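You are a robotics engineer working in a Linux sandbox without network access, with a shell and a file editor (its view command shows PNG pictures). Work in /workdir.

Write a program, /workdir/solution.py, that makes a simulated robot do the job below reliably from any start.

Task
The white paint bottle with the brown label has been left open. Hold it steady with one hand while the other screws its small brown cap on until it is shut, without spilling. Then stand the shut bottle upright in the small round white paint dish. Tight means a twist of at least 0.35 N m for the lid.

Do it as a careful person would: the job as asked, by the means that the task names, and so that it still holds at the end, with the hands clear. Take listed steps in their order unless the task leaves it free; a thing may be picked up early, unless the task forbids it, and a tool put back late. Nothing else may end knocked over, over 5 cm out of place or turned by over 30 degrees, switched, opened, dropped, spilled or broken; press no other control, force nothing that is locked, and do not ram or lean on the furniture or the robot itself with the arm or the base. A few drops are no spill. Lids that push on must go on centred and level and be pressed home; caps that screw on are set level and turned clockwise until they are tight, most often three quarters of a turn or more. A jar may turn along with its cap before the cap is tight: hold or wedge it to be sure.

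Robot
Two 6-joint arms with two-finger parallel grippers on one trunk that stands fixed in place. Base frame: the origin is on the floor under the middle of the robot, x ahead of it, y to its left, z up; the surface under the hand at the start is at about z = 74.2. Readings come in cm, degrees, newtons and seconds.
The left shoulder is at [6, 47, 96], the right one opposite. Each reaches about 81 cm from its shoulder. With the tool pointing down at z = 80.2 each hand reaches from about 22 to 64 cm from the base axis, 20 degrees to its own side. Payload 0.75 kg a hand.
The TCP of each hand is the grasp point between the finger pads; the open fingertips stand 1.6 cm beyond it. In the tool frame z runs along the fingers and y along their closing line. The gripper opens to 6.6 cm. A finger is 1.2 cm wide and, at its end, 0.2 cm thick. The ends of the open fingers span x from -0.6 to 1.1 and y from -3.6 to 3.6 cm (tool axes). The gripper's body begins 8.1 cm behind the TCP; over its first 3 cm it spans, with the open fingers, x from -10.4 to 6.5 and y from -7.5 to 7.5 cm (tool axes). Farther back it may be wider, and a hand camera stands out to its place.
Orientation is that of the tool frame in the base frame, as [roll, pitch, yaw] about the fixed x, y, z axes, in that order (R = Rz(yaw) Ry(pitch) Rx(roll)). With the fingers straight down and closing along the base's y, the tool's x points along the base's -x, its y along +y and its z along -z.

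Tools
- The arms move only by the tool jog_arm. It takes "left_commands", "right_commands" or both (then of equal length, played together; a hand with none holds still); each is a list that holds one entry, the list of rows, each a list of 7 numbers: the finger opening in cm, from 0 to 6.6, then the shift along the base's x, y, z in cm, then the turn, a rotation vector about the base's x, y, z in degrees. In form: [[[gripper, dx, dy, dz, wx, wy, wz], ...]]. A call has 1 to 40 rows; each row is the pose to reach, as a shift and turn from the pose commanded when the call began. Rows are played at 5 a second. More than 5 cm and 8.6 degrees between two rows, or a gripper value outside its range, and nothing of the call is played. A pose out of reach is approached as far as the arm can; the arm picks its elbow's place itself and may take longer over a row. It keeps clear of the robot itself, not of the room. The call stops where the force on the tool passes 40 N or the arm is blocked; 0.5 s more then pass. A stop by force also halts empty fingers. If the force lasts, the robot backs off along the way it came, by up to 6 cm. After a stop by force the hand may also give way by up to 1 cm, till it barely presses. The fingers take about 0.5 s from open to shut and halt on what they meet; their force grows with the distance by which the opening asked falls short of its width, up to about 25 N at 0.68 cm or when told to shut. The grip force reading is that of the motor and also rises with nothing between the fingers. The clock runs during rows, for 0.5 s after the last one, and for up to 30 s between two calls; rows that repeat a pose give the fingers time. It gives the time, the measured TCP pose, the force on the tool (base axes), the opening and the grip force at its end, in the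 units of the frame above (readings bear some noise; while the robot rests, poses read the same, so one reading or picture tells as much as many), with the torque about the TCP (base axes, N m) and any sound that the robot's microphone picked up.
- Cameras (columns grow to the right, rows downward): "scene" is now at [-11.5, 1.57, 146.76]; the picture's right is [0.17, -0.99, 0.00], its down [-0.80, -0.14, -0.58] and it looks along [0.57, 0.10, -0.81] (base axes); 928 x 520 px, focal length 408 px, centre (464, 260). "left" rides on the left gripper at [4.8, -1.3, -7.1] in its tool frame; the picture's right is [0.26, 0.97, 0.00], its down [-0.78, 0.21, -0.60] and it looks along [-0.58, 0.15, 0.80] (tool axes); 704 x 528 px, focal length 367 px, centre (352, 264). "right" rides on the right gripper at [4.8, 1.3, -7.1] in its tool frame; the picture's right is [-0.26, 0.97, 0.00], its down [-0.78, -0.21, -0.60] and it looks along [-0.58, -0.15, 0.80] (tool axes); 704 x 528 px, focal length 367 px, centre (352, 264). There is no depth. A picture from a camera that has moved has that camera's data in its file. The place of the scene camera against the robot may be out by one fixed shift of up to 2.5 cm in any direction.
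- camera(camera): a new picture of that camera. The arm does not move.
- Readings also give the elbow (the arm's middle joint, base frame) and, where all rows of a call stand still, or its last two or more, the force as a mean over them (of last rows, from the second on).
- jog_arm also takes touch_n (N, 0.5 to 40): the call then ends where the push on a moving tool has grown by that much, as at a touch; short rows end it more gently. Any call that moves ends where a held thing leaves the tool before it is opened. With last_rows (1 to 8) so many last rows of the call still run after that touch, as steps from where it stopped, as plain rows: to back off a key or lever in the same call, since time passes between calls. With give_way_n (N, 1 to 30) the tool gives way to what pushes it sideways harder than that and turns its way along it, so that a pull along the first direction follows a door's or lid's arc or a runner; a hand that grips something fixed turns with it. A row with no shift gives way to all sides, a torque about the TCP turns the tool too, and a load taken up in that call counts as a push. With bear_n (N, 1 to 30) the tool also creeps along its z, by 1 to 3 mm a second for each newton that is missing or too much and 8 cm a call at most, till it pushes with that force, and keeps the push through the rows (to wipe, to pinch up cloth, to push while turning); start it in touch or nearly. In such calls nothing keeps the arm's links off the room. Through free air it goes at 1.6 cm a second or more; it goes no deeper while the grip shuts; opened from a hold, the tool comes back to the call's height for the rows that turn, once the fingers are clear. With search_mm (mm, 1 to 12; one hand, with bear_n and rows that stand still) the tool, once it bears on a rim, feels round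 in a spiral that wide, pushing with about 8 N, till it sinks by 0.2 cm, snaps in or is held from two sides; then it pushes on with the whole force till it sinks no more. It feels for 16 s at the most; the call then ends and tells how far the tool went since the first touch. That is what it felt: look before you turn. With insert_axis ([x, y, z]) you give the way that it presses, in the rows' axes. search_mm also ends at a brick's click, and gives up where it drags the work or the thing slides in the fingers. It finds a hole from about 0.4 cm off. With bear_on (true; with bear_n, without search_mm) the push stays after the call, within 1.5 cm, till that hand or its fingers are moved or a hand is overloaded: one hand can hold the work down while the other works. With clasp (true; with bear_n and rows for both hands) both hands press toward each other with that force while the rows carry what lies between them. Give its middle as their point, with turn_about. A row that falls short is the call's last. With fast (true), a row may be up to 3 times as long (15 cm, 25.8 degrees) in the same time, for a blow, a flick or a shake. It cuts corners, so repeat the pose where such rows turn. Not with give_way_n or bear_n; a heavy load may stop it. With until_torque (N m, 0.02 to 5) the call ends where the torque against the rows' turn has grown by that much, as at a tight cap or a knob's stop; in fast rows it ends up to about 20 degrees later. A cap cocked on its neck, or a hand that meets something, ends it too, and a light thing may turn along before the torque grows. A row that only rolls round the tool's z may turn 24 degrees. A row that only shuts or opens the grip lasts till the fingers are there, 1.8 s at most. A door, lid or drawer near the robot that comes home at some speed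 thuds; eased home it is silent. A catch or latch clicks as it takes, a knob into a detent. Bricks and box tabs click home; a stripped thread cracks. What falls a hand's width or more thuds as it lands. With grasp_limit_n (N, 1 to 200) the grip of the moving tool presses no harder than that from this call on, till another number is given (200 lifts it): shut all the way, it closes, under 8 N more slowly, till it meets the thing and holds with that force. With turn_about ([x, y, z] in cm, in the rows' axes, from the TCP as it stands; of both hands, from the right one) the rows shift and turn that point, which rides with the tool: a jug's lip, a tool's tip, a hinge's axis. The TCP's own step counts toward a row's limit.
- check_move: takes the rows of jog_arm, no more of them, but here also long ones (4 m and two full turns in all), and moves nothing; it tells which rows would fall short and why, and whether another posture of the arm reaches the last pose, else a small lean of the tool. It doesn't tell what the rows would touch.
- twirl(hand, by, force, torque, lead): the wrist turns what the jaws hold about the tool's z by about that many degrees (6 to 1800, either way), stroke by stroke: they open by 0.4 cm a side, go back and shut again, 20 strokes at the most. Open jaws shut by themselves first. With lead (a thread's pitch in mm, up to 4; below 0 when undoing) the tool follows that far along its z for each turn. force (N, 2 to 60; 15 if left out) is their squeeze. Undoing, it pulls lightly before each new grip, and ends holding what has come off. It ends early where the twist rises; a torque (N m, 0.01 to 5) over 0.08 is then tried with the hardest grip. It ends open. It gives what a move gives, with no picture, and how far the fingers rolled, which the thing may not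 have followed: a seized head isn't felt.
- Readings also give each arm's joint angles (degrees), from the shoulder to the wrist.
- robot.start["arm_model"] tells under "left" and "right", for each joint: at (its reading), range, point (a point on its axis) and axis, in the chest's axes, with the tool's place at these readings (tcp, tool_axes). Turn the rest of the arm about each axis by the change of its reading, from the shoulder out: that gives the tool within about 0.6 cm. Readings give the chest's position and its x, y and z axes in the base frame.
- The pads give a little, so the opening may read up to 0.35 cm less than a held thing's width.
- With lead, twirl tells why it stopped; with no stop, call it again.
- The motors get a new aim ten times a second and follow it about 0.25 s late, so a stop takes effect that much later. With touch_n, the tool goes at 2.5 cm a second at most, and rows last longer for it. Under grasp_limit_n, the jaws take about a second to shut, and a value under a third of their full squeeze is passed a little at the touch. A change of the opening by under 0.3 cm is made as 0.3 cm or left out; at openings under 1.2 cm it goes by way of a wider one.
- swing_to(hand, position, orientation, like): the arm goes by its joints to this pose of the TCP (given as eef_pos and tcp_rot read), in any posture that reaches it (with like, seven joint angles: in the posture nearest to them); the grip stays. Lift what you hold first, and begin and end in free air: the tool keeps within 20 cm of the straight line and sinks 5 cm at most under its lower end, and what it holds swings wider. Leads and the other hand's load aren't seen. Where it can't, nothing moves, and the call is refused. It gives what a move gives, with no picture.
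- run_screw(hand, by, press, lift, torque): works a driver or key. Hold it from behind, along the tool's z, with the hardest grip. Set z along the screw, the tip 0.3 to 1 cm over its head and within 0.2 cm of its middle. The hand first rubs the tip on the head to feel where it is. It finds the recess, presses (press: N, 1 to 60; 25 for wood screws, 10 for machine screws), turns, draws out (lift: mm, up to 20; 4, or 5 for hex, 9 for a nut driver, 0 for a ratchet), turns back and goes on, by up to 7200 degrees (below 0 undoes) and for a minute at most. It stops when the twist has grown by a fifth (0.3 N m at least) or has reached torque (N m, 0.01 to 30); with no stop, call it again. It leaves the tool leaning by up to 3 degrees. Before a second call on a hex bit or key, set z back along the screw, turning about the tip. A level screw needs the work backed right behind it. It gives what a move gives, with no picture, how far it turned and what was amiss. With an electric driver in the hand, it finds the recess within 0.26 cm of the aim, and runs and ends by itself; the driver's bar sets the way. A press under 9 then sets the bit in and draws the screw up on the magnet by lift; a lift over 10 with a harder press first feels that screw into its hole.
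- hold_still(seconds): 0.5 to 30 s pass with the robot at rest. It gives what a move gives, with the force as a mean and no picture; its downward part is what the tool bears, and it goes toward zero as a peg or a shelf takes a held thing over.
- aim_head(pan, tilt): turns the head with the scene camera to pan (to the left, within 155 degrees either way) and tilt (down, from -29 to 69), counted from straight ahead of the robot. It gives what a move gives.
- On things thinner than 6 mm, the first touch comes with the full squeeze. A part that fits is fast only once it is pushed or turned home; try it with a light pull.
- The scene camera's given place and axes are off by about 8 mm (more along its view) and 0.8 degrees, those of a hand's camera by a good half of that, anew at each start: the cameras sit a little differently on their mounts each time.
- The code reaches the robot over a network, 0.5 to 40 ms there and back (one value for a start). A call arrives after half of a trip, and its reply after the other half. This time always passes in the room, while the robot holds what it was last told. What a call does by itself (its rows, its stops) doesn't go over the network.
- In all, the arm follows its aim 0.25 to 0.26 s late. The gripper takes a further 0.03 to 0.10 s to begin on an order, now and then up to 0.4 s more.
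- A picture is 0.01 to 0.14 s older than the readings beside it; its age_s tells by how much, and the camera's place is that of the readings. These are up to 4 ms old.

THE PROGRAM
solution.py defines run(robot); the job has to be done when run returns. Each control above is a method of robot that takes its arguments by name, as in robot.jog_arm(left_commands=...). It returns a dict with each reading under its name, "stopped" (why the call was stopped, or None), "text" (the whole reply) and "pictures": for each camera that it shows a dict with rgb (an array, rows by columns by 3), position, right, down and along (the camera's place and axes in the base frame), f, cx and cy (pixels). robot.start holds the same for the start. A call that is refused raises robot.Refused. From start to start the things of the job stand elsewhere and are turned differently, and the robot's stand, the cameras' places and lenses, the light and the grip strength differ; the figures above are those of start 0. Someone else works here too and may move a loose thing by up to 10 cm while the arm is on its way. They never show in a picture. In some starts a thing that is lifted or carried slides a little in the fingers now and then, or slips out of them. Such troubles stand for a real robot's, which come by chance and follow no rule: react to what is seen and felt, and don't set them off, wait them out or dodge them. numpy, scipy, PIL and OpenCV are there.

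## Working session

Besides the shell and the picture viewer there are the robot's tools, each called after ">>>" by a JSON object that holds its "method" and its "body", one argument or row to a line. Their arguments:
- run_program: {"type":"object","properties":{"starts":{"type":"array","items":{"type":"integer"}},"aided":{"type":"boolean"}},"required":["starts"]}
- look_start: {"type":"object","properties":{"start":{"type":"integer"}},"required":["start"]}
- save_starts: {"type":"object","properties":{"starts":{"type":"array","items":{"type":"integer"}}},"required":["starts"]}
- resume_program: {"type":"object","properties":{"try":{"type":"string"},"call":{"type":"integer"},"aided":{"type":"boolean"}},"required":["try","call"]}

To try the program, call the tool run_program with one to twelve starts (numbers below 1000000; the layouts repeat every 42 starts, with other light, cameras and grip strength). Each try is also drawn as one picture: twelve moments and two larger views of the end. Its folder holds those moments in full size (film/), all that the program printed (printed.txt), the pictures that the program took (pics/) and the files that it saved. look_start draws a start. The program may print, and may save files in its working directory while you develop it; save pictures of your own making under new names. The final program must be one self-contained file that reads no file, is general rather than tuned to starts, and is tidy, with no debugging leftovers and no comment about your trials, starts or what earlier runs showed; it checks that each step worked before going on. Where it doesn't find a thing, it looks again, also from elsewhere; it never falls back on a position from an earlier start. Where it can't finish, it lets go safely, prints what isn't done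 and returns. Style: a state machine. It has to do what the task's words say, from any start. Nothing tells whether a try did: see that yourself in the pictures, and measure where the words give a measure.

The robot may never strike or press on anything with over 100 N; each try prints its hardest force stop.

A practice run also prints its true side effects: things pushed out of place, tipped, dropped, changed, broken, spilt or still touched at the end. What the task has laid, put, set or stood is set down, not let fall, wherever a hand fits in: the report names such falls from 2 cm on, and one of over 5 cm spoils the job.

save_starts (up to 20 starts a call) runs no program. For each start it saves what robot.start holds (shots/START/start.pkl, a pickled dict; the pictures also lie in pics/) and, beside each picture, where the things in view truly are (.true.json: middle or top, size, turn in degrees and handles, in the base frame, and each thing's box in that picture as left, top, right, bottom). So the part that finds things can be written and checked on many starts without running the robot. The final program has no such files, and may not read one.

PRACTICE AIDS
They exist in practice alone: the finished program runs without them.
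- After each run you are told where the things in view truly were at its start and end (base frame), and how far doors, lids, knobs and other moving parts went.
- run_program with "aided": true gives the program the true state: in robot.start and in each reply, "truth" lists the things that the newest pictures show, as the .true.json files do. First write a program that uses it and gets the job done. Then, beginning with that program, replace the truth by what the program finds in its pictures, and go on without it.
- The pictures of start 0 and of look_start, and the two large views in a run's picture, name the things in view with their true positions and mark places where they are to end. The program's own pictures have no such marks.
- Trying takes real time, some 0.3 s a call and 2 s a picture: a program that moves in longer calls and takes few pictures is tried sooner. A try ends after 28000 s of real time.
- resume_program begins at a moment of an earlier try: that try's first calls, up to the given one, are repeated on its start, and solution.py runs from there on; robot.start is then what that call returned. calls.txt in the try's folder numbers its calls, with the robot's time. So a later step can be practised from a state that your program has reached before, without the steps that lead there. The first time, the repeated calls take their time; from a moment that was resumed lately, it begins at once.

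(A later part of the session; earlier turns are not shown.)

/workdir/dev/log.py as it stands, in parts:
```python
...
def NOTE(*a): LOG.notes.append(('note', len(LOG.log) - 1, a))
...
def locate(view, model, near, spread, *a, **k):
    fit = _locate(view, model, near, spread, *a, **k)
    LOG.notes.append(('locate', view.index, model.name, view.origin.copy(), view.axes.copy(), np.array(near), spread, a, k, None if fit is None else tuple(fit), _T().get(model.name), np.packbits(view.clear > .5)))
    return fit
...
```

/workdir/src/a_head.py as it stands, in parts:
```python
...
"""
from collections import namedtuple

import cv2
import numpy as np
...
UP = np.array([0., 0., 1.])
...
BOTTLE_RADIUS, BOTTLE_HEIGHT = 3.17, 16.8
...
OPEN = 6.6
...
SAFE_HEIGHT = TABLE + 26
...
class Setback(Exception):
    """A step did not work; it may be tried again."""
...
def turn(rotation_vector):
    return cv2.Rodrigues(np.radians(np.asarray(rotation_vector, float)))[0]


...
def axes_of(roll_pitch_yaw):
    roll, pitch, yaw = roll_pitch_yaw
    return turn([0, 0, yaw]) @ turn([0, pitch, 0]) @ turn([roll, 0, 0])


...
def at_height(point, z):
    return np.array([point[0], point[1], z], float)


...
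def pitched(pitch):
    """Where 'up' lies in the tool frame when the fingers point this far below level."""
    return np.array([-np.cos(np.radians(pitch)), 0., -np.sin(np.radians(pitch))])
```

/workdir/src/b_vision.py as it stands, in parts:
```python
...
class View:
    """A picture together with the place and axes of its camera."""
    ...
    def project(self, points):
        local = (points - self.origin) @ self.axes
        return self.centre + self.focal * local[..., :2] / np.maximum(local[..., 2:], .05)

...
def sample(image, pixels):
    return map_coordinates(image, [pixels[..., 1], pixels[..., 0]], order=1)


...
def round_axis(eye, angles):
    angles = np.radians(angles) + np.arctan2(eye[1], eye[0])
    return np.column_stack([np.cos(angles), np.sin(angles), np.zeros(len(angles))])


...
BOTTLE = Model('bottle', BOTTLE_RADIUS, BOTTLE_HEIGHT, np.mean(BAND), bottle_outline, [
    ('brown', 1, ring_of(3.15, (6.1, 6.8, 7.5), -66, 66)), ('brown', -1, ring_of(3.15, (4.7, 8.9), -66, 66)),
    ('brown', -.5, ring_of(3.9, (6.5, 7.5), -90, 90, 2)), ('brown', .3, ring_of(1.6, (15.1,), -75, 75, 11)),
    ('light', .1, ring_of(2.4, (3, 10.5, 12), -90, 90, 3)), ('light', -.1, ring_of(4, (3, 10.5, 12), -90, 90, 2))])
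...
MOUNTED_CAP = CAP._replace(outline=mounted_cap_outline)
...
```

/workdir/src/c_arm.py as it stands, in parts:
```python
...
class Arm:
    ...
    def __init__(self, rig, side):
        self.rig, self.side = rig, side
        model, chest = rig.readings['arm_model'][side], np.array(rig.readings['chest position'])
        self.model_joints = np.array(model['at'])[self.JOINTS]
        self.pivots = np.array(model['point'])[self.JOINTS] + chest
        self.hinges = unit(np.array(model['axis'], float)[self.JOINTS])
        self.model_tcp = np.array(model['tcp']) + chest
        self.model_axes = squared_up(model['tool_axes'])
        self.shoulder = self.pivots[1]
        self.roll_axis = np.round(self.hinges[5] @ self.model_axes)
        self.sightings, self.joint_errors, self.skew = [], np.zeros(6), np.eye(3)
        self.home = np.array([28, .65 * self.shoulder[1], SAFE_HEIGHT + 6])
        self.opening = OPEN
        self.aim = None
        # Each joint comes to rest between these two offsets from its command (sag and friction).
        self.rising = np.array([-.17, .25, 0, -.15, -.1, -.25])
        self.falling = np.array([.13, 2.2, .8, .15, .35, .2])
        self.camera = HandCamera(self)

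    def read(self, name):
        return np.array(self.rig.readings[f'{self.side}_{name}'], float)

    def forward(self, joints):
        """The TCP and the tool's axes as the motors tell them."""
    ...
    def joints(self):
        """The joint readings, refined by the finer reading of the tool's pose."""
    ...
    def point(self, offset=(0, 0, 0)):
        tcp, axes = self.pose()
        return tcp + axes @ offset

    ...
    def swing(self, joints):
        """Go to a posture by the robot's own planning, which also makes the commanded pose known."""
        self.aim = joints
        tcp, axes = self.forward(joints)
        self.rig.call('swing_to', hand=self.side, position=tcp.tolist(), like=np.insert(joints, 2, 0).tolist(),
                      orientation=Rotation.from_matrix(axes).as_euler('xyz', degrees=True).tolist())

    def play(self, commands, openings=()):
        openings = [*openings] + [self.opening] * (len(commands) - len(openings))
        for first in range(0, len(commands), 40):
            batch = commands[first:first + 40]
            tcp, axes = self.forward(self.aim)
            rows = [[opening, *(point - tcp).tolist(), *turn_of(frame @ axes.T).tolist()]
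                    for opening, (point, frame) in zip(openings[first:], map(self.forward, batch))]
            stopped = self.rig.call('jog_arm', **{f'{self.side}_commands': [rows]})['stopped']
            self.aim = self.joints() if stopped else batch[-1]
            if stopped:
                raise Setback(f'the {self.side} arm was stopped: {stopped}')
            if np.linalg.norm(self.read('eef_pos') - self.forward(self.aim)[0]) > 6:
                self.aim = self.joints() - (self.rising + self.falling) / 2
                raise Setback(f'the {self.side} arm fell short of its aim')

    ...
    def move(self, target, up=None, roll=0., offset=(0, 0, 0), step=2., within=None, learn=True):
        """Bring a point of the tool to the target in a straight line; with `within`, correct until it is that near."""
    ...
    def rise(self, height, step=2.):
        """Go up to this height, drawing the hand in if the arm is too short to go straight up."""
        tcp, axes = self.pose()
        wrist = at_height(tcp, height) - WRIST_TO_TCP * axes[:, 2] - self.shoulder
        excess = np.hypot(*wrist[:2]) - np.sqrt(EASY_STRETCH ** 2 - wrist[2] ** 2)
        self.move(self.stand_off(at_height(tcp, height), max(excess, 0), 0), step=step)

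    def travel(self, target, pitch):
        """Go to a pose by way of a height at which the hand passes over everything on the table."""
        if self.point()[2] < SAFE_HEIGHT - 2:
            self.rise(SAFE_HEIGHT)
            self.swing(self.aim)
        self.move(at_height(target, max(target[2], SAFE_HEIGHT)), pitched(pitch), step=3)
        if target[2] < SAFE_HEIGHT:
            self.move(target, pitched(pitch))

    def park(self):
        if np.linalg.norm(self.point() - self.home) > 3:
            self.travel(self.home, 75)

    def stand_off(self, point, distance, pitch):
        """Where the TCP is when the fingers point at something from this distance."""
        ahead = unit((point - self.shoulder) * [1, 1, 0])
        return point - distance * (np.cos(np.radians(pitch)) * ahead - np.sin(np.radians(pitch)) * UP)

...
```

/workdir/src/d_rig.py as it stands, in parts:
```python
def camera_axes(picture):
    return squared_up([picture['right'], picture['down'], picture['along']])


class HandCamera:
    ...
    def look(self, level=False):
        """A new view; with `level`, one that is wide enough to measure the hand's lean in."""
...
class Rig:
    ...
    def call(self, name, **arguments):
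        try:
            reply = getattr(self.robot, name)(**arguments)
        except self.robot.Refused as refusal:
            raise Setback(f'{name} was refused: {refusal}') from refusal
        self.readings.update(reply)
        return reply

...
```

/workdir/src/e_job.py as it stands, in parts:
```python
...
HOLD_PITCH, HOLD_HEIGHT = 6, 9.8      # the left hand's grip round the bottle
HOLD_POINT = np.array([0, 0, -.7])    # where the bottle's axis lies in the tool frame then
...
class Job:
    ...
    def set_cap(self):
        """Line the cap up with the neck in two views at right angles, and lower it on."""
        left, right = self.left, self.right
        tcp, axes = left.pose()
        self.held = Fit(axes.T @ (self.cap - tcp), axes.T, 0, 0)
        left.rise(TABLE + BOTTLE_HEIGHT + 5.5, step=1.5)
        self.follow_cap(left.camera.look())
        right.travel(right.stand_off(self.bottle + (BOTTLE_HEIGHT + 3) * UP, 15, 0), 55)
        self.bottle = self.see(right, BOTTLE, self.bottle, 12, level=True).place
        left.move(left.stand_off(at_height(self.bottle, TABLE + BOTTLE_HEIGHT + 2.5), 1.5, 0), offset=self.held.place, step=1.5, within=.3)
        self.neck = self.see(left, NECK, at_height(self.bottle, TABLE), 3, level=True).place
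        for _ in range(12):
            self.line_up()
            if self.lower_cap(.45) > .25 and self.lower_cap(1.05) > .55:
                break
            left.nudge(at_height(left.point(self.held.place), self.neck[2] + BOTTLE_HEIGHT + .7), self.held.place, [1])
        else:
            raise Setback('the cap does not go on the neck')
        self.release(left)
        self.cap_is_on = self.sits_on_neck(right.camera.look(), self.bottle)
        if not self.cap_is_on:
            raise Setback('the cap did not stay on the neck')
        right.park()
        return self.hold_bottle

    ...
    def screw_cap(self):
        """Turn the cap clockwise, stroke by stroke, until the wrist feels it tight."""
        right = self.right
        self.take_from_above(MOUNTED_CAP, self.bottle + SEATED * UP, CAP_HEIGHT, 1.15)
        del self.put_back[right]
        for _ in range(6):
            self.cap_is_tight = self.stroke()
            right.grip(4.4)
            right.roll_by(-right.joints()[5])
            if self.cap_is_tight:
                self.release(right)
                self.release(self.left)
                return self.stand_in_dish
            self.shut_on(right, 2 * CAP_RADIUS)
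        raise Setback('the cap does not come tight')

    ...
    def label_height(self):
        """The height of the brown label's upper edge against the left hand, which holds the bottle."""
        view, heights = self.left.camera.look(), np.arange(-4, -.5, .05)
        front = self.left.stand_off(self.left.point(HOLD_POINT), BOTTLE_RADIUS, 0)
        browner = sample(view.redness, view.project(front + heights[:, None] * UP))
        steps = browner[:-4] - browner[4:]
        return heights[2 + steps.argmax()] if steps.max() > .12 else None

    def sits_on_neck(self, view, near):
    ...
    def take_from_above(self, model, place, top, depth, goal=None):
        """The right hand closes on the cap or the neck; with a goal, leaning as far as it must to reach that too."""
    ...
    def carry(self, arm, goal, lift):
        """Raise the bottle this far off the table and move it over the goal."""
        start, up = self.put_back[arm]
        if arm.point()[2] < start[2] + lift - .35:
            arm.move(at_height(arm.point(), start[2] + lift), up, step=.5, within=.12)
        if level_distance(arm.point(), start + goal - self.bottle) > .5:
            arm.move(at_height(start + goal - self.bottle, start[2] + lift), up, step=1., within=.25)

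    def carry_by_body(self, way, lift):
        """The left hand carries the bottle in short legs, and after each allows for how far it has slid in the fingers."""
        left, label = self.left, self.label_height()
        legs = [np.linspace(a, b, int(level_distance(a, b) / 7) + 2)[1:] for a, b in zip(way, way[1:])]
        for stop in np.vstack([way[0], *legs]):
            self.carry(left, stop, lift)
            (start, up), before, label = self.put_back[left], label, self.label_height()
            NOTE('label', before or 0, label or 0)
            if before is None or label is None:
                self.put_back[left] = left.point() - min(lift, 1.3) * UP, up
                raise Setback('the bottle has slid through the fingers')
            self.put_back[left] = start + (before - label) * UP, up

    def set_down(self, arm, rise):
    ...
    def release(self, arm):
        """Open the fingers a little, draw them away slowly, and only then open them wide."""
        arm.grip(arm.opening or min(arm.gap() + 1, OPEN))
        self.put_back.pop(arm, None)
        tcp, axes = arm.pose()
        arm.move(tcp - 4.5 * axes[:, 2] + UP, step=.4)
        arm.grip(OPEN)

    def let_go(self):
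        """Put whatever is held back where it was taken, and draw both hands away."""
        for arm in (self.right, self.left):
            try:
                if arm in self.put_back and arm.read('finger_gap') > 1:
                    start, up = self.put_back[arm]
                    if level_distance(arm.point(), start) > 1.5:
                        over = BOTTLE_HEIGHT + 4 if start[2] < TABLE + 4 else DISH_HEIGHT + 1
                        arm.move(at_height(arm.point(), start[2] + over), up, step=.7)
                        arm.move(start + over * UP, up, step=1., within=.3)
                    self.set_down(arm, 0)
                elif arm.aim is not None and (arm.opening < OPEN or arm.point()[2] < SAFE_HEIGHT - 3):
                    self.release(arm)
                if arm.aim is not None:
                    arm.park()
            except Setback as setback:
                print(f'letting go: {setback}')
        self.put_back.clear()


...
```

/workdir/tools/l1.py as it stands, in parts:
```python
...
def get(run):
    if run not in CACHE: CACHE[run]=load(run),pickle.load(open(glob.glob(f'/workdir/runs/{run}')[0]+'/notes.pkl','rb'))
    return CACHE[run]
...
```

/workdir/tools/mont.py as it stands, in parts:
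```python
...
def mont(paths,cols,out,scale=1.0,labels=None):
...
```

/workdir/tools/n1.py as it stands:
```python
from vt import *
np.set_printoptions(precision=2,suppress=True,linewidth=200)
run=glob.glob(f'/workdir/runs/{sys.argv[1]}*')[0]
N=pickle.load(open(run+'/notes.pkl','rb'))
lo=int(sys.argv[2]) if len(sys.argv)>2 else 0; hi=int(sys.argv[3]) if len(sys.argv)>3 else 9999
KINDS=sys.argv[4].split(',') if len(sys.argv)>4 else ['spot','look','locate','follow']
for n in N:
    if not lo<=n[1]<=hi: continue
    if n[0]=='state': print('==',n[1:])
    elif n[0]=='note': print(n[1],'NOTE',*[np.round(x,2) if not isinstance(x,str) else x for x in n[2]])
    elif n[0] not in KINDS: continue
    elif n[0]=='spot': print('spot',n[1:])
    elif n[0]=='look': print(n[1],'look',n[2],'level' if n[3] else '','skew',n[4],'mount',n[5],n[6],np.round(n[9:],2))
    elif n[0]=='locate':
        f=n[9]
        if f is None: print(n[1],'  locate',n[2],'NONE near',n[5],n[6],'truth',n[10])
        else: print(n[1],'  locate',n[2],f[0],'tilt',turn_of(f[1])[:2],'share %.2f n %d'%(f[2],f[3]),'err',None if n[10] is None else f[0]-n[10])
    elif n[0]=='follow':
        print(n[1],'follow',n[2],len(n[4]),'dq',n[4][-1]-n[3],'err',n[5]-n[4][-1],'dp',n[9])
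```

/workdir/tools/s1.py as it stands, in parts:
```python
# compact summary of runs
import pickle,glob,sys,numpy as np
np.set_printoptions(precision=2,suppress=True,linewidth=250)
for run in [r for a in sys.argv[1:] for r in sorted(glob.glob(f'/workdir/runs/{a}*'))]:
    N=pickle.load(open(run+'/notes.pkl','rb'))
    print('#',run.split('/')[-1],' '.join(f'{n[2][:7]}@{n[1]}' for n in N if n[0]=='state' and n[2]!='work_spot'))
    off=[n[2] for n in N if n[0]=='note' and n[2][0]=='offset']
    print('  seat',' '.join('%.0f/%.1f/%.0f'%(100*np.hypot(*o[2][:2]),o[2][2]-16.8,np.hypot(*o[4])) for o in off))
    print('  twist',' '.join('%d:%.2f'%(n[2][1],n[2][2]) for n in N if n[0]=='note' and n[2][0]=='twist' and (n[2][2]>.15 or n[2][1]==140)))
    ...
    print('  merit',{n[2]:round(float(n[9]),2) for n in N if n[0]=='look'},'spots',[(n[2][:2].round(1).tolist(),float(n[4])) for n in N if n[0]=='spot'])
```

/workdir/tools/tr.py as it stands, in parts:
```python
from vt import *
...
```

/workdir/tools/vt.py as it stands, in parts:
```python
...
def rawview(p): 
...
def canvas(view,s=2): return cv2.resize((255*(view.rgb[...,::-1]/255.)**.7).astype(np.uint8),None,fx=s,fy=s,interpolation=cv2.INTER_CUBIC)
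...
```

```bash
cd /workdir/tools && python3 s1.py 031; for s in 34 23 17 21 24 27 30 15; do python3 n1.py 031_start$s 0 999 x | grep label | awk '{printf "%s ", $5}'; echo; done
```

```text
# 031_start15 survey@0 bring_b@9 fetch_c@35 set_cap@46 hold_bo@82 screw_c@93 stand_i@130 let_go@131 survey@136 stand_i@145 finish@175
  seat 36/2.7/2 6/1.0/0 3/0.5/1 9/-0.4/1 19/-0.7/1
  twist 140:0.08 120:0.53 126:0.57 132:0.35 138:0.57 144:0.62 150:0.64
  weak 
  merit {'left': 1.0, 'right': 0.94} spots [([41.5, -7.5], 1.0)]
# 031_start17 survey@0 bring_b@9 fetch_c@39 set_cap@50 hold_bo@96 screw_c@107 stand_i@144 let_go@145 survey@149 stand_i@158 finish@182
  seat 116/2.6/2 6/1.0/0 12/0.3/0 1/0.4/0 8/-0.3/1 19/-0.8/1
  twist 140:0.02 120:0.52 126:0.54 132:0.65
  weak 
  merit {'left': 0.95, 'right': 0.99} spots [([45.0, -9.0], 1.0)]
# 031_start21 survey@0 bring_b@9 let_go@30 survey@37 let_go@53 survey@53 let_go@69 survey@69 let_go@85
  seat 
  twist 
  weak bottle@41:NONE bottle@43:NONE bottle@46:NONE bottle@49:NONE bottle@52:NONE bottle@57:NONE bottle@59:NONE bottle@62:NONE bottle@65:NONE bottle@68:NONE bottle@73:NONE bottle@75:NONE bottle@78:NONE bottle@81:NONE bottle@84:NONE
  merit {'left': 0.92, 'right': 0.97} spots [([32.0, -15.5], 3.3)]
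# 031_start23 survey@0 bring_b@9 fetch_c@43 set_cap@54 hold_bo@98 screw_c@109 stand_i@144 let_go@145 survey@150 stand_i@159 finish@188
  seat 158/2.6/1 14/0.9/0 13/0.3/0 8/0.4/1 5/-0.3/0 21/-0.9/0
  twist 140:0.05 120:0.47 126:0.61 132:0.79
  weak 
  merit {'left': 0.98, 'right': 0.97} spots [([32.0, -14.0], 3.3)]
# 031_start24 survey@0 bring_b@9 fetch_c@40 set_cap@51 hold_bo@83 screw_c@94 stand_i@129 finish@156
  seat 207/2.7/2 5/1.0/0 5/0.4/0 5/-0.4/1 16/-0.9/1
  twist 140:0.04 120:0.45 126:0.59 132:0.57 138:0.74
  weak 
  merit {'left': 0.94, 'right': 0.93} spots [([32.0, -15.0], 3.3)]
# 031_start27 survey@0 bring_b@9 fetch_c@42 set_cap@53 hold_bo@95 screw_c@106 stand_i@146 finish@177
  seat 111/2.5/1 4/1.0/0 8/0.4/1 3/0.5/1 11/-0.4/0 8/-0.7/0
  twist 140:0.03 120:0.48 126:0.61 132:0.59 138:0.71
  weak 
  merit {'left': 0.93, 'right': 0.95} spots [([37.0, -15.5], 3.3)]
# 031_start30 survey@0 bring_b@9 fetch_c@43 set_cap@54 hold_bo@87 screw_c@98 stand_i@134 let_go@135 survey@139 stand_i@148 finish@178
  seat 130/2.5/2 10/1.0/1 4/0.3/1 5/-0.5/1 16/-0.8/1
  twist 140:0.03 120:0.55 126:0.66
  weak 
  merit {'left': 0.94, 'right': 0.95} spots [([45.0, -9.5], 1.0)]
# 031_start34 survey@0 bring_b@12 fetch_c@40 set_cap@51 hold_bo@85 screw_c@96 stand_i@131 finish@163
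  seat 184/2.5/1 11/1.0/0 3/0.3/0 6/-0.5/1 15/-0.9/0
  twist 140:0.09 120:0.48 126:0.63
  weak cap@9:NONE
  merit {'left': 0.94, 'right': 0.92} spots [([32.5, -8.5], 3.3)]
-1.7 -1.7 -1.7 -2.45 -1.7 
-1.6 -1.45 -1.45 -1.45 -1.5 -1.4 -1.45 
-1.5 -1.5 -1.9 -1.9 -1.9 
-3.45 -3.4 0 
-1.65 -1.7 -2.15 -2.1 -1.7 -2.1 -2.0 
-0.65 -0.65 -0.65 -1.05 -0.65 
-1.9 -1.9 -1.9 -1.55 -1.55 -1.55 -1.9 
-1.35 -1.45 -1.35 
```

```bash
cd /workdir/tools && cat > lab.py <<'E'
from l1 import *
ims=[];lab=[]
for run in sys.argv[1:]:
    L,N=get(run)
    idx=[n[1] for n in N if n[0]=='note' and n[2][0]=='label']
    for i in idx[:1]+idx[-2:-1]+idx[-1:]:
        v=rawview(L[i][2]['pictures']['left']); ims.append(canvas(v,1)); lab.append(f'{run}:{i}')
mont(ims,6,'/workdir/view/a.png',.45,labels=lab)
E
python3 lab.py 031_start34 031_start21 031_start27 031_start24; python3 tr.py 031_start21 19 37 | cut -c1-160
```

```text
19 cam left b[54.8 -2.  82.6] c[50.9  5.7 75. ] d[40.  -6.2 75.4]
20 jog l t43 [55.8 -1.3 85.7] 5.63 F [ 4.7 -5.6  0.4] b[54.7 -2.  82.6] c[50.9  5.7 75. ] d[40.  -6.2 75.4] 
21 jog l t45 [56.  -1.1 86. ] 5.63 F [ 7.8 -7.  -7.6] b[54.9 -1.8 82.9] c[50.9  5.7 75. ] d[40.  -6.2 75.4] 
22 jog l t47 [55.9 -1.3 86.4] 5.63 F [ 2.2 -2.7 -6.7] b[54.8 -2.  83.3] c[50.9  5.7 75. ] d[40.  -6.2 75.4] 
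23 jog l t49 [55.9 -1.4 86.9] 5.63 F [ 1.9 -3.6 -7.3] b[54.8 -2.1 83.8] c[50.9  5.7 75. ] d[40.  -6.2 75.4] 
24 cam left b[54.8 -2.1 83.8] c[50.9  5.7 75. ] d[40.  -6.2 75.4]
25 jog l t52 [55.8 -1.3 88.7] 5.63 F [ 4.8 -5.1 -7.5] b[54.7 -2.  85.6] c[50.9  5.7 75. ] d[40.  -6.2 75.4] 
26 jog l t53 [55.8 -1.4 89. ] 5.63 F [ 2.7 -1.  -4.5] b[54.7 -2.1 86. ] c[50.9  5.7 75. ] d[40.  -6.2 75.4] 
27 jog l t56 [50.2 -5.  89.1] 5.63 F [-1.5  1.8 -4.9] b[49.1 -5.6 86. ] c[50.9  5.7 75. ] d[40.  -6.2 75.4] 
28 cam left b[49.1 -5.6 86. ] c[50.9  5.7 75. ] d[40.  -6.2 75.4]
29 jog l t59 [44.9 -8.4 88.8] 5.63 F [ 3.5 -6.  -9.2] b[43.7 -9.  85.7] c[50.9  5.7 75. ] d[40.  -6.2 75.4] 
30 cam left b[43.7 -9.  85.7] c[50.9  5.7 75. ] d[40.  -6.2 75.4]
31 jog l t62 [45.  -8.6 88.1] 5.63 F [ 3.5 -6.8 -4.9] b[43.9 -9.1 85. ] c[50.9  5.7 75. ] d[40.1 -6.2 75.4] 
32 jog l t64 [45.2 -8.5 88.1] 6.6 F [ 2.8 -4.2 -2.4] b[ 47.  -12.3  83.5] c[50.9  5.7 75. ] d[39.8 -5.9 75.4] 
33 jog l t69 [42.9 -4.8 90.8] 6.6 F [ 4.3 -3.7 -3.6] b[ 47.  -12.3  83.5] c[50.9  5.7 75. ] d[39.8 -5.9 75.4] 
34 jog l t70 [42.9 -4.8 90.8] 6.6 F [ 3.4 -3.9 -3.7] b[ 47.  -12.3  83.5] c[50.9  5.7 75. ] d[39.8 -5.9 75.4] 
35 jog l t72 [ 42.9  -4.8 100.7] 6.6 F [-0.8 -1.4 -1.3] b[ 47.  -12.3  83.5] c[50.9  5.7 75. ] d[39.8 -5.9 75.4] 
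36 swi  t73 [ 28.  -30.6 105.8] 6.6 F [ 0.1  0.  -0.5] b[ 47.  -12.3  83.5] c[50.9  5.7 75. ] d[39.8 -5.9 75.4] 
37 jog l t82 [ 27.7  30.4 107. ] 6.6 F [-1.5 -0.5 -1.5] b[ 47.  -12.3  83.5] d[39.8 -5.9 75.4] 
```

View /workdir/view/a.png

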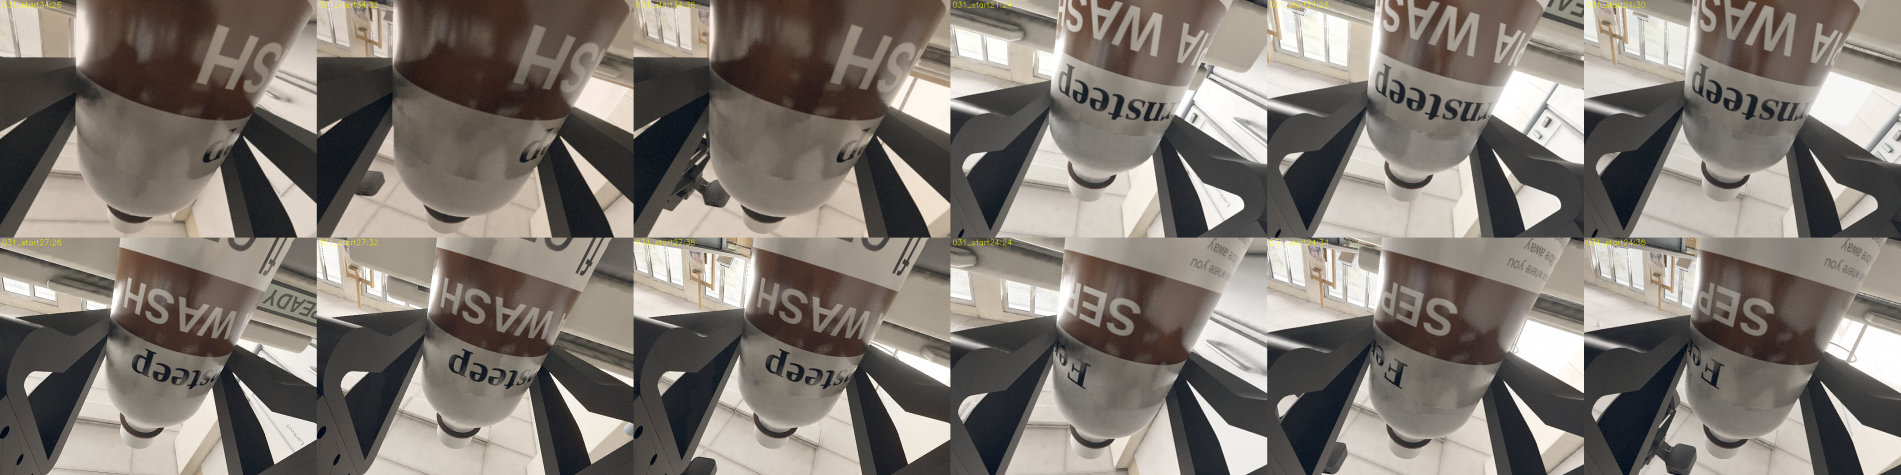

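View /workdir/runs/031_start21/film.png

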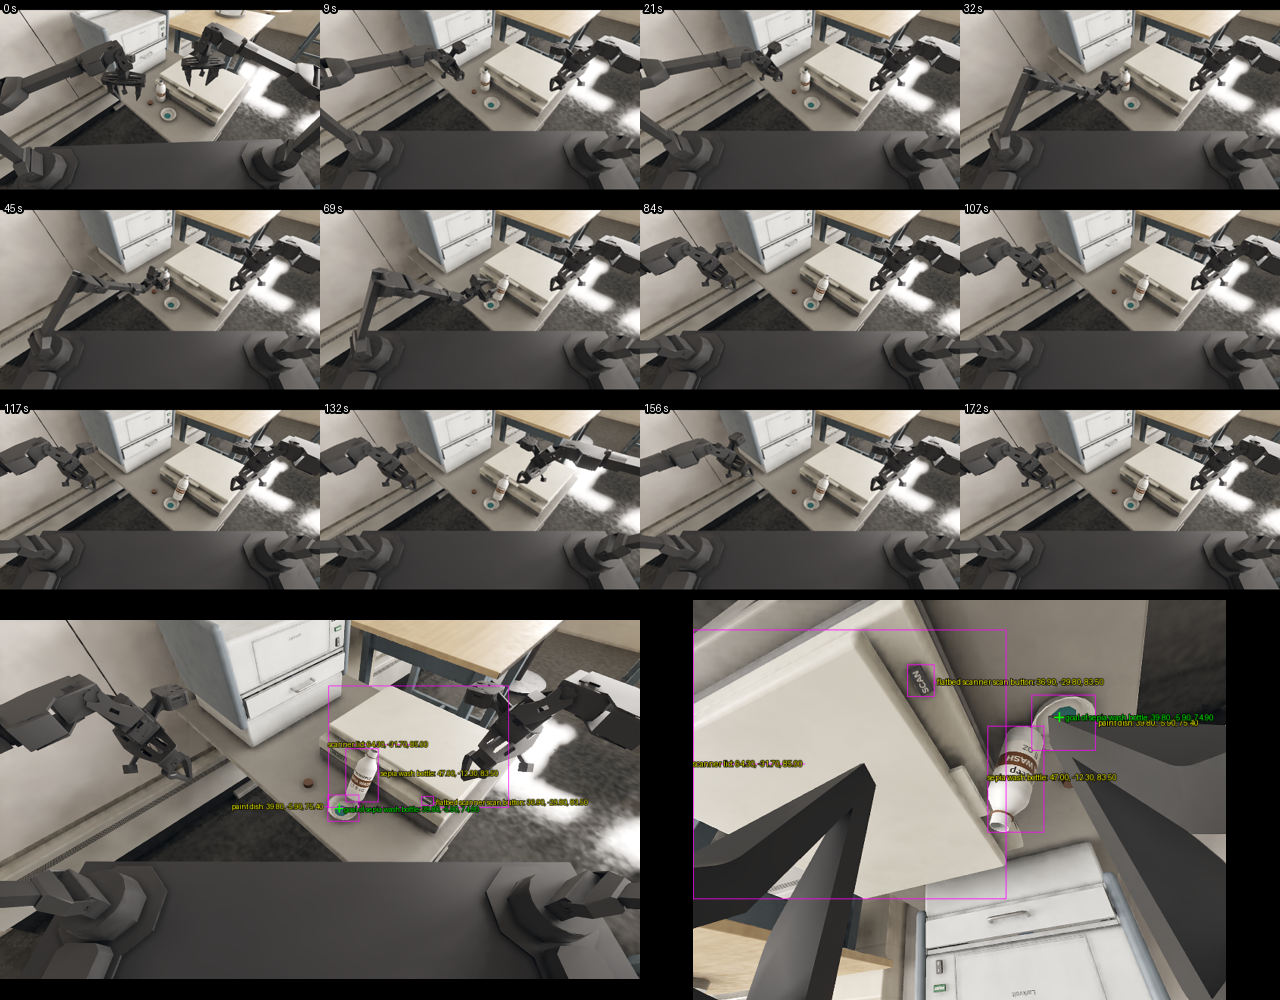

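```bash
cd /workdir/tools && for s in 21 27 24 34; do python3 n1.py 031_start$s 9 24 locate,follow | cut -c1-190; done; python3 - <<'E'
from l1 import *
for s in (21,27,24,34,17,23,30,15):
    run=f'031_start{s}'; L,N=get(run)
    i=[n[1] for n in N if n[0]=='note' and n[2][0]=='label'][0]
    n=[n for n in N if n[0]=='look' and n[1]==i][0]; T,A=n[8]
    m=[m for m in N if m[0]=='locate' and m[1]<i][-1]
    p=L[i][2]['pictures']['left']; e0=L[0][2]; ax=axes_of(e0['left_tcp_rot']); p0=e0['pictures']['left']
    off=ax.T@(p0['position']-np.array(e0['left_eef_pos']))+n[5]; cax=turn(n[6])@ax.T@camera_axes(p0)
    v=View(p,T+A@off,A@cax)
    plan=at_height(T+A@HOLD_POINT,(T+A@HOLD_POINT)[2]-HOLD_HEIGHT)
    f=locate(v,BOTTLE,plan,2.5)
    print(s,'last fit in tool',A.T@(m[9][0]+9.8*UP-T),'now',None if f is None else (A.T@(f.place+9.8*UP-T),f.share,f.count),'f',p['f'])
E
```

```text
9   locate bottle [54.85 -2.67 75.24] tilt [-0. -0.] share 0.78 n 50 err [-0.05 -0.67  1.04]
9   locate cap NONE near [54.37 -2.25 90.  ] 2 truth [50.9  5.7 74.2]
9   locate dish [37.63 -6.26 76.24] tilt [ 0. -0.] share 1.00 n 90 err [-2.37 -0.06  1.99]
9   locate cap [50.74  5.62 73.56] tilt [-0.  0.] share 0.80 n 64 err [-0.16 -0.08 -0.64]
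== (9, 'bring_bottle', 15.2)
== (9, 'work_spot', 15.2)
10 follow left 12 dq [  8.73  32.57 -16.88  -0.95 -29.41   0.91] err [-0.15  0.47 -0.27  0.02  0.38 -0.32] dp [ 0.11  0.06 -0.27]
11 follow left 2 dq [ 0.15 -0.46  0.3  -0.02 -0.42  0.32] err [-0.11  0.43 -0.13 -0.08 -0.02  0.18] dp [ 0.14  0.01 -0.27]
12   locate bottle [54.29 -2.19 74.59] tilt [-0. -0.] share 0.83 n 53 err [-0.61 -0.19  0.39]
13 follow left 14 dq [ -0.43  19.39   8.48  -0.8  -55.25  -0.93] err [-0.09  0.12  0.14 -0.2   0.08  0.24] dp [-0.03  0.13 -0.23]
14   locate bottle [54.34 -2.22 74.43] tilt [ 0. -0.] share 0.80 n 63 err [-0.56 -0.22  0.23]
15 follow left 14 dq [  0.03  22.46 -13.49   0.01 -36.42  -0.39] err [ 0.12  0.04 -0.03  0.1   0.12 -0.19] dp [-0.07 -0.08 -0.07]
16   locate bottle [54.4  -1.94 74.4 ] tilt [0. 0.] share 0.64 n 39 err [-0.5   0.06  0.2 ]
17 follow left 12 dq [  0.06   8.74 -16.33  -0.01   7.54   0.54] err [ 0.18  0.06  0.09  0.5   0.16 -0.46] dp [-0.12 -0.04 -0.19]
20 follow left 10 dq [-0.07 -4.57  1.79 -0.48  2.93  0.31] err [ 0.06  1.09 -0.01 -0.02  0.39  0.  ] dp [-0.2   0.08 -1.45]
21 follow left 5 dq [-0.06 -1.09  0.01  0.02 -0.39 -0.  ] err [-0.08  1.01  0.01  0.31 -0.11 -0.28] dp [-0.01  0.23 -1.2 ]
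22 follow left 4 dq [ 0.08 -1.01 -0.01 -0.31  0.11  0.28] err [-0.04  0.49 -0.04 -0.41  0.52  0.31] dp [-0.09  0.03 -0.75]
23 follow left 3 dq [ 0.04 -0.49  0.04  0.41 -0.52 -0.31] err [-0.03  0.08  0.12 -0.51  0.11  0.41] dp [-0.09 -0.01 -0.22]
24 NOTE label -1.55 -3.45
9   locate bottle [54.35 -1.01 75.97] tilt [ 0. -0.] share 0.72 n 46 err [0.35 0.39 1.77]
9   locate cap NONE near [54.04 -1.19 90.  ] 2 truth [58.  12.7 74.2]
9   locate dish [35.43 -4.93 77.01] tilt [ 0. -0.] share 1.00 n 90 err [-2.57  0.37  2.76]
9   locate cap [59.04 13.5  73.04] tilt [-0.  0.] share 0.80 n 64 err [ 1.04  0.8  -1.16]
== (9, 'bring_bottle', 15.2)
== (9, 'work_spot', 15.2)
10 follow left 11 dq [  8.85  30.48 -14.38   1.16 -29.77   2.28] err [ 0.24  0.02 -0.05  0.01  0.27  0.31] dp [-0.18 -0.1  -0.02]
11 follow left 1 dq [-0.24 -0.01  0.08 -0.01 -0.3  -0.31] err [ 0.1   0.02 -0.07  0.13  0.2   0.04] dp [-0.1  -0.06 -0.  ]
12   locate bottle [54.11 -1.2  74.15] tilt [-0. -0.] share 0.86 n 55 err [ 0.11  0.2  -0.05]
13 follow left 14 dq [  0.73  20.92   8.33   0.33 -56.39   2.94] err [ 0.06  0.34 -0.18  1.57  0.19 -1.45] dp [ 0.04  0.01 -0.27]
14   locate bottle [54.01 -1.17 74.31] tilt [ 0. -0.] share 0.92 n 73 err [0.01 0.23 0.11]
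15 follow left 14 dq [ -0.09  21.81 -12.62  -1.6  -36.41   1.68] err [ 0.05  0.13  0.1  -0.43 -0.11  0.7 ] dp [-0.17 -0.07 -0.17]
16   locate bottle [54.01 -1.2  74.3 ] tilt [0. 0.] share 0.79 n 45 err [0.01 0.2  0.1 ]
17 follow left 12 dq [ -0.05   8.67 -16.56   0.44   7.74  -0.77] err [-0.13 -0.04  0.28 -0.82 -0.12  0.59] dp [-0.08  0.07 -0.11]
20 follow left 4 dq [ 0.11 -1.44  0.62  0.63  0.78 -0.47] err [-0.08  0.84  0.06 -0.52 -0.07  0.28] dp [-0.15  0.14 -1.03]
21 follow left 4 dq [ 0.08 -0.84 -0.06  0.52  0.07 -0.28] err [ 0.1   0.78 -0.06  0.26  0.24 -0.15] dp [-0.16  0.07 -0.98]
22 follow left 3 dq [-0.1  -0.78  0.06 -0.26 -0.24  0.15] err [ 0.07  0.64  0.34  0.08 -0.06 -0.13] dp [-0.25  0.15 -0.99]
23 follow left 4 dq [-0.07 -0.64 -0.34 -0.08  0.06  0.13] err [-0.13  0.39 -0.04 -0.53  0.23  0.75] dp [-0.02  0.08 -0.52]
24 follow left 4 dq [ 0.03 -0.15  0.    0.   -0.95  0.  ] err [ 0.08  0.06  0.01 -0.12 -0.08  0.01] dp [-0.1  -0.07 -0.06]
9   locate bottle [59.13  3.29 75.34] tilt [-0. -0.] share 0.73 n 47 err [-0.37  0.39  1.14]
9   locate cap NONE near [59.78  2.95 90.  ] 2 truth [54.4  9.2 74.2]
9   locate dish [37.8  -6.23 76.51] tilt [-0. -0.] share 1.00 n 90 err [-1.9  -0.23  2.26]
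9   locate cap [54.7   9.43 73.64] tilt [0. 0.] share 0.80 n 64 err [ 0.3   0.23 -0.56]
== (9, 'bring_bottle', 14.8)
== (9, 'work_spot', 14.8)
10 follow left 12 dq [  2.7   33.45 -17.88   2.15 -29.26   0.48] err [-0.04  0.06  0.24 -0.08 -0.15  0.07] dp [-0.    0.08 -0.18]
11 follow left 3 dq [ 0.04 -0.05 -0.21  0.08  0.12 -0.07] err [ 0.12  0.04 -0.31 -0.27 -0.02  0.4 ] dp [ 0.09 -0.12  0.18]
12   locate bottle [59.81  3.02 74.3 ] tilt [-0. -0.] share 0.84 n 54 err [0.31 0.12 0.1 ]
13 follow left 14 dq [  1.38  20.01   8.51   1.85 -55.5    3.29] err [ 0.12  0.06  0.05  0.44  0.24 -0.39] dp [-0.12 -0.01 -0.17]
14   locate bottle [59.69  3.   74.07] tilt [ 0. -0.] share 0.81 n 63 err [ 0.19  0.1  -0.13]
15 follow left 14 dq [  1.08  22.53 -13.66  -0.15 -36.4    1.99] err [ 0.    0.35  0.12 -0.15 -0.22  0.29] dp [-0.11  0.04 -0.4 ]
16   locate bottle [59.48  3.25 73.93] tilt [-0.  0.] share 0.66 n 38 err [-0.02  0.35 -0.27]
17 follow left 12 dq [ -0.25   8.48 -16.31   0.06   7.54  -0.73] err [ 0.05  0.04  0.07  0.22  0.26 -0.17] dp [-0.04  0.02 -0.19]
20 follow left 10 dq [-0.1  -4.64  1.95 -0.16  2.99 -0.02] err [ 0.01  1.91  0.31 -0.01 -0.    0.15] dp [-0.33  0.29 -2.54]
21 follow left 8 dq [-0.01 -1.91 -0.31  0.01  0.   -0.15] err [-0.06  1.12  0.12 -0.13  0.29  0.04] dp [-0.14  0.19 -1.55]
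22 follow left 5 dq [ 0.06 -1.12 -0.12  0.13 -0.29 -0.04] err [-0.04  0.29  0.04 -0.13 -0.01  0.23] dp [-0.03  0.06 -0.38]
23 follow left 2 dq [ 0.04 -0.29 -0.04  0.13  0.01 -0.23] err [-0.03  0.28 -0.08 -0.15  0.12  0.12] dp [-0.    0.02 -0.32]
24 NOTE label -1.65 -1.65
9   locate bottle [43.33 13.5  77.31] tilt [-0. -0.] share 0.69 n 44 err [-2.47  1.1   3.11]
9   locate cap NONE near [46.17 12.7  90.  ] 2 truth [58.  12.7 74.2]
9   locate dish [36.42  0.75 78.05] tilt [-0. -0.] share 1.00 n 90 err [-2.78 -0.55  3.8 ]
9   locate cap NONE near [48.   0.  74.2] 36 truth [58.  12.7 74.2]
10 follow left 8 dq [ 11.52  15.78  -8.45  -0.04 -22.22   0.32] err [-0.06  0.04 -0.   -0.09  0.28  0.18] dp [-0.    0.1  -0.07]
11   locate cap [58.94 13.03 73.15] tilt [-0.  0.] share 0.80 n 35 err [ 0.94  0.33 -1.05]
12 follow left 8 dq [-11.29 -15.9    8.6   -0.25  21.74  -0.25] err [ 0.04 -0.15 -0.18 -0.13  0.08  0.13] dp [0.02 0.01 0.18]
== (12, 'bring_bottle', 21.8)
== (12, 'work_spot', 21.8)
13 follow left 8 dq [  3.57   1.16  14.91   0.46 -30.83  -0.14] err [-0.02 -0.21  0.3   0.11 -0.11 -0.06] dp [-0.1   0.06 -0.06]
14 follow left 1 dq [ 0.02  0.22 -0.27 -0.11  0.07  0.06] err [ 0.08 -0.01  0.12 -0.19  0.03  0.24] dp [-0.05  0.04 -0.08]
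15   locate bottle [45.97 12.62 74.51] tilt [-0. -0.] share 0.77 n 49 err [0.17 0.22 0.31]
16 follow left 14 dq [  0.52  29.31  12.92   0.44 -69.11   0.3 ] err [ 0.09  0.32 -0.23 -0.04 -0.03  0.2 ] dp [ 0.04 -0.12 -0.09]
17   locate bottle [45.92 12.67 74.29] tilt [-0. -0.] share 0.82 n 61 err [0.12 0.27 0.09]
18 follow left 14 dq [  0.43  30.55 -10.73   0.11 -47.04   0.8 ] err [-0.06  0.28 -0.28 -0.38 -0.03 -0.08] dp [ 0.03 -0.13 -0.09]
19   locate bottle [45.85 12.87 74.12] tilt [0. 0.] share 0.72 n 33 err [ 0.05  0.47 -0.08]
20 follow left 12 dq [  0.09   5.85 -11.57   0.38   5.81   0.16] err [-0.04  0.01  0.1   0.28 -0.02 -0.26] dp [ 0.04  0.13 -0.05]
23 follow left 10 dq [-0.02 -6.26  1.87 -0.    4.4  -0.18] err [ 0.01  1.32  0.02  0.01  0.28 -0.  ] dp [-0.18  0.15 -1.32]
24 follow left 5 dq [-0.01 -1.32 -0.02 -0.01 -0.28  0.  ] err [-0.    0.37  0.01 -0.07  0.21  0.09] dp [-0.07  0.04 -0.42]
21 last fit in tool [ 2.87  0.15 -0.26] now None f 367.0
27 last fit in tool [ 0.64  0.04 -0.46] now (array([-0.13,  0.08, -0.71]), np.float64(0.4225352112676056), 30) f 367.0
24 last fit in tool [ 2.77 -0.   -0.32] now (array([-0.01,  0.03, -0.71]), np.float64(0.4647887323943662), 33) f 367.0
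34 last fit in tool [ 2.95 -0.05 -0.29] now (array([-0.07,  0.05, -0.79]), np.float64(0.5370370370370371), 29) f 367.0
17 last fit in tool [ 0.93  0.06 -0.63] now (array([-0.1 ,  0.04, -0.84]), np.float64(0.5352112676056338), 38) f 367.0
23 last fit in tool [ 0.56  0.03 -0.54] now None f 367.0
30 last fit in tool [ 0.91 -0.05 -0.57] now None f 367.0
15 last fit in tool [ 0.56 -0.03 -0.57] now None f 367.0
```

```bash
cd /workdir/tools && cat > lab2.py <<'E'
from l1 import *
def label(view,T,A):
    heights=np.arange(-5,-.5,.05); axis=T+A@HOLD_POINT
    front=axis+BOTTLE_RADIUS*round_axis(view.origin-axis,np.linspace(-35,35,29))
    px=view.project(front+heights[:,None,None]*UP)
    red=np.ma.array(sample(view.redness,px),mask=sample(view.clear,px)<1)
    steps=np.ma.median(red[:-6]-red[6:],axis=1).filled(0)
    return heights[3+steps.argmax()],steps.max(),np.sort(steps[np.abs(np.arange(len(steps))-steps.argmax())>8])[-1]
for s in (21,27,24,34,17,23,30,15):
    run=f'031_start{s}'; L,N=get(run); out=[]
    for i in [n[1] for n in N if n[0]=='note' and n[2][0]=='label']:
        n=[n for n in N if n[0]=='look' and n[1]==i][0]; T,A=n[8]
        p=L[i][2]['pictures']['left']; e0=L[0][2]; ax=axes_of(e0['left_tcp_rot']); p0=e0['pictures']['left']
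        off=ax.T@(p0['position']-np.array(e0['left_eef_pos']))+n[5]; cax=turn(n[6])@ax.T@camera_axes(p0)
        out.append('%.2f(%.2f/%.2f)'%label(View(p,T+A@off,A@cax),T,A))
    print(s,off,*out)
E
python3 lab2.py
```

```text
21 [ 5.55 -1.3  -8.2 ] -3.55(0.13/0.04) -3.45(0.13/0.03) -3.40(0.13/0.02)
27 [ 4.9  -1.65 -8.27] -1.75(0.32/0.13) -1.70(0.33/0.12) -1.70(0.33/0.12) -1.60(0.30/0.13) -1.75(0.27/0.13)
24 [ 5.07 -1.65 -7.79] -1.80(0.29/0.07) -1.85(0.30/0.06) -1.85(0.30/0.07) -1.85(0.32/0.06) -1.75(0.30/0.07) -1.85(0.28/0.07) -1.80(0.27/0.08)
34 [ 3.87 -0.93 -6.6 ] -1.70(0.31/0.10) -1.75(0.33/0.11) -1.70(0.32/0.10) -1.65(0.31/0.11) -1.65(0.30/0.09)
17 [ 5.03 -1.66 -8.05] -1.50(0.29/0.07) -1.70(0.30/0.09) -1.65(0.28/0.08) -1.65(0.29/0.08) -1.55(0.27/0.09)
23 [ 5.17 -0.9  -7.28] -1.70(0.29/0.04) -1.50(0.32/0.08) -1.50(0.30/0.09) -1.55(0.30/0.08) -1.50(0.23/0.09) -1.50(0.23/0.08) -1.55(0.21/0.08)
30 [ 4.52 -1.5  -7.44] -1.65(0.27/0.07) -1.70(0.27/0.08) -1.65(0.32/0.09) -1.70(0.31/0.08) -1.50(0.31/0.11) -1.65(0.30/0.09) -1.60(0.29/0.08)
15 [ 4.79 -1.23 -7.35] -1.40(0.32/0.08) -1.30(0.28/0.07) -1.30(0.27/0.11)
```

```bash
cd /workdir && python3 - <<'E'
def sub(path, old, new):
    s=open(path).read(); assert s.count(old)==1,(path,old,s.count(old)); open(path,'w').write(s.replace(old,new))
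A='src/c_arm.py'; J='src/e_job.py'; V='src/b_vision.py'
sub(A,'''            self.rise(SAFE_HEIGHT)
            self.swing(self.aim)
        self.move(at_height(target, max(target[2], SAFE_HEIGHT)), pitched(pitch), step=3)
''','''            self.rise(SAFE_HEIGHT)
        self.move(at_height(target, max(target[2], SAFE_HEIGHT)), pitched(pitch), step=3)
        if not self.aim_is_known:
            with suppress(Setback):
                self.swing(self.aim)
''')
sub(A,'''        self.aim = joints
        tcp, axes = self.forward(joints)
        self.rig.call('swing_to', hand=self.side, position=tcp.tolist(), like=np.insert(joints, 2, 0).tolist(),
                      orientation=Rotation.from_matrix(axes).as_euler('xyz', degrees=True).tolist())
''','''        tcp, axes = self.forward(joints)
        self.rig.call('swing_to', hand=self.side, position=tcp.tolist(), like=np.insert(joints, 2, 0).tolist(),
                      orientation=Rotation.from_matrix(axes).as_euler('xyz', degrees=True).tolist())
        self.aim, self.aim_is_known = joints, True
''')
sub(A,"        self.aim = None\n","        self.aim, self.aim_is_known = self.joints(), False\n")
sub(A,'''            stopped = self.rig.call('jog_arm', **{f'{self.side}_commands': [rows]})['stopped']
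            self.aim = self.joints() if stopped else batch[-1]
            if stopped:
                raise Setback(f'the {self.side} arm was stopped: {stopped}')
''','''            reply = self.rig.call('jog_arm', **{f'{self.side}_commands': [rows]})
            self.aim = self.joints() if reply['stopped'] else batch[-1]
            if reply['stopped'] or 'out of reach' in reply['text']:
                self.aim_is_known = False
            if reply['stopped']:
                raise Setback(f'the {self.side} arm was stopped: {reply["stopped"]}')
''')
sub('src/a_head.py',"from collections import namedtuple\n","from collections import namedtuple\nfrom contextlib import suppress\n")
sub(J,'''                elif arm.aim is not None and (arm.opening < OPEN or arm.point()[2] < SAFE_HEIGHT - 3):
                    self.release(arm)
                if arm.aim is not None:
                    arm.park()
''','''                elif arm.opening < OPEN or arm.point()[2] < SAFE_HEIGHT - 3:
                    self.release(arm)
                arm.park()
''')
sub(J,'''        view, heights = self.left.camera.look(), np.arange(-4, -.5, .05)
        front = self.left.stand_off(self.left.point(HOLD_POINT), BOTTLE_RADIUS, 0)
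        browner = sample(view.redness, view.project(front + heights[:, None] * UP))
        steps = browner[:-4] - browner[4:]
        return heights[2 + steps.argmax()] if steps.max() > .12 else None
''','''        view, axis, heights = self.left.camera.look(), self.left.point(HOLD_POINT), np.arange(-5, -.5, .05)
        front = axis + BOTTLE_RADIUS * round_axis(view.origin - axis, np.linspace(-35, 35, 29))
        pixels = view.project(front + heights[:, None, None] * UP)
        redness = np.ma.array(sample(view.redness, pixels), mask=sample(view.clear, pixels) < 1)
        steps = np.ma.median(redness[:-6] - redness[6:], axis=1).filled(0)
        return heights[3 + steps.argmax()] if steps.max() > .07 else heights[0]
''')
sub(J,'''        left, label = self.left, self.label_height()
''','''        label, slide = self.label_height(), 0
''')
sub(J,'''            self.carry(left, stop, lift)
            (start, up), before, label = self.put_back[left], label, self.label_height()
            NOTE('label', before or 0, label or 0)
            if before is None or label is None:
                self.put_back[left] = left.point() - min(lift, 1.3) * UP, up
                raise Setback('the bottle has slid through the fingers')
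            self.put_back[left] = start + (before - label) * UP, up
''','''            self.carry(self.left, stop, lift + slide)
            slide = max(label - self.label_height(), 0)
            NOTE('label', label, slide)
''')
sub(J,'''                self.release(self.left)
                return self.stand_in_dish
''','''                self.release(left)
                left.move(left.stand_off(self.bottle + 14.5 * UP, 12, 0), pitched(33))
                return self.stand_in_dish
''')
sub(J,'''        right = self.right
        self.take_from_above(MOUNTED_CAP''','''        left, right = self.left, self.right
        self.take_from_above(MOUNTED_CAP''')
E
tools/dev.sh; cd tools; python3 tr.py 031_start17 140 149 | cut -c1-200; python3 n1.py 031_start15 100 130 x | grep twist | tail -12
```

```text
140 jog r t248 [44.9 -8.6 97.5] 4.35 F [2.  1.9 1.5] b[44.7 -8.6 82.6] c[44.7 -8.5 90.6] d[35.4 -7.8 75.4] 
141 jog r t250 [44.9 -8.6 97.5] 6.55 F [4.1 3.7 3.2] b[44.7 -8.6 82.6] c[44.7 -8.5 90.6] d[35.4 -7.8 75.4] 
142 jog l t252 [ 43.6 -10.   84.1] 6.55 F [-1.7  1.9 -0.4] b[44.7 -8.7 82.6] c[44.7 -8.7 90.6] d[35.4 -7.8 75.4] 
143 jog l t256 [41.1 -6.4 85.2] 6.55 F [ 3.9 -6.8 -4.9] b[44.6 -8.6 82.6] c[44.6 -8.6 90.6] d[35.4 -7.8 75.4] 
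144 jog l t257 [41.1 -6.4 85.2] 6.55 F [ 4.6 -6.2 -4.4] b[44.6 -8.6 82.6] c[44.6 -8.6 90.6] d[35.4 -7.8 75.4] 
145 jog l t261 [ 41.2  -6.1 100.7] 6.55 F [ 2.7 -3.9 -2.1] b[44.6 -8.6 82.6] c[44.6 -8.6 90.6] d[35.4 -7.8 75.4] 
146 jog r t263 [43.8 -9.7 99.3] 6.55 F [-7.4 -7.5 -7.9] b[44.6 -8.6 82.6] c[44.6 -8.6 90.6] d[35.4 -7.8 75.4] 
147 swi  t263 [43.8 -9.7 99.3] 6.55 F [ 1.3  0.9 -4.5] b[44.6 -8.6 82.6] c[44.6 -8.6 90.6] d[35.4 -7.8 75.4] 
148 jog r t265 [ 40.6 -13.2 100.6] 6.55 F [-11.3 -11.4  -4.2] b[44.6 -8.6 82.6] c[44.6 -8.6 90.6] d[35.4 -7.8 75.4] stopped in row 6 (right hand): the force on the to
149 jog l t273 [ 24.8  28.9 106.8] 6.55 F [-0.9  0.   2.9] b[44.6 -8.6 82.6] c[44.6 -8.6 90.6] d[35.4 -7.8 75.4] 
108 NOTE twist 140 0.08 [ 0.17  0.19 -0.02]
112 NOTE twist 20 0.07 [0.18 0.11 0.01]
113 NOTE twist 40 0.03 [-0.08 -0.13 -0.09]
114 NOTE twist 60 0.05 [0.03 0.06 0.  ]
115 NOTE twist 80 0.08 [ 0.08  0.13 -0.08]
116 NOTE twist 100 0.04 [ 0.04  0.18 -0.04]
117 NOTE twist 120 0.53 [ 0.04  0.26 -0.35]
118 NOTE twist 126 0.57 [-0.09  0.06 -0.38]
119 NOTE twist 132 0.35 [-0.05 -0.01 -0.34]
120 NOTE twist 138 0.57 [ 0.    0.08 -0.52]
121 NOTE twist 144 0.62 [-0.08  0.06 -0.5 ]
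122 NOTE twist 150 0.64 [-0.1   0.03 -0.45]
```

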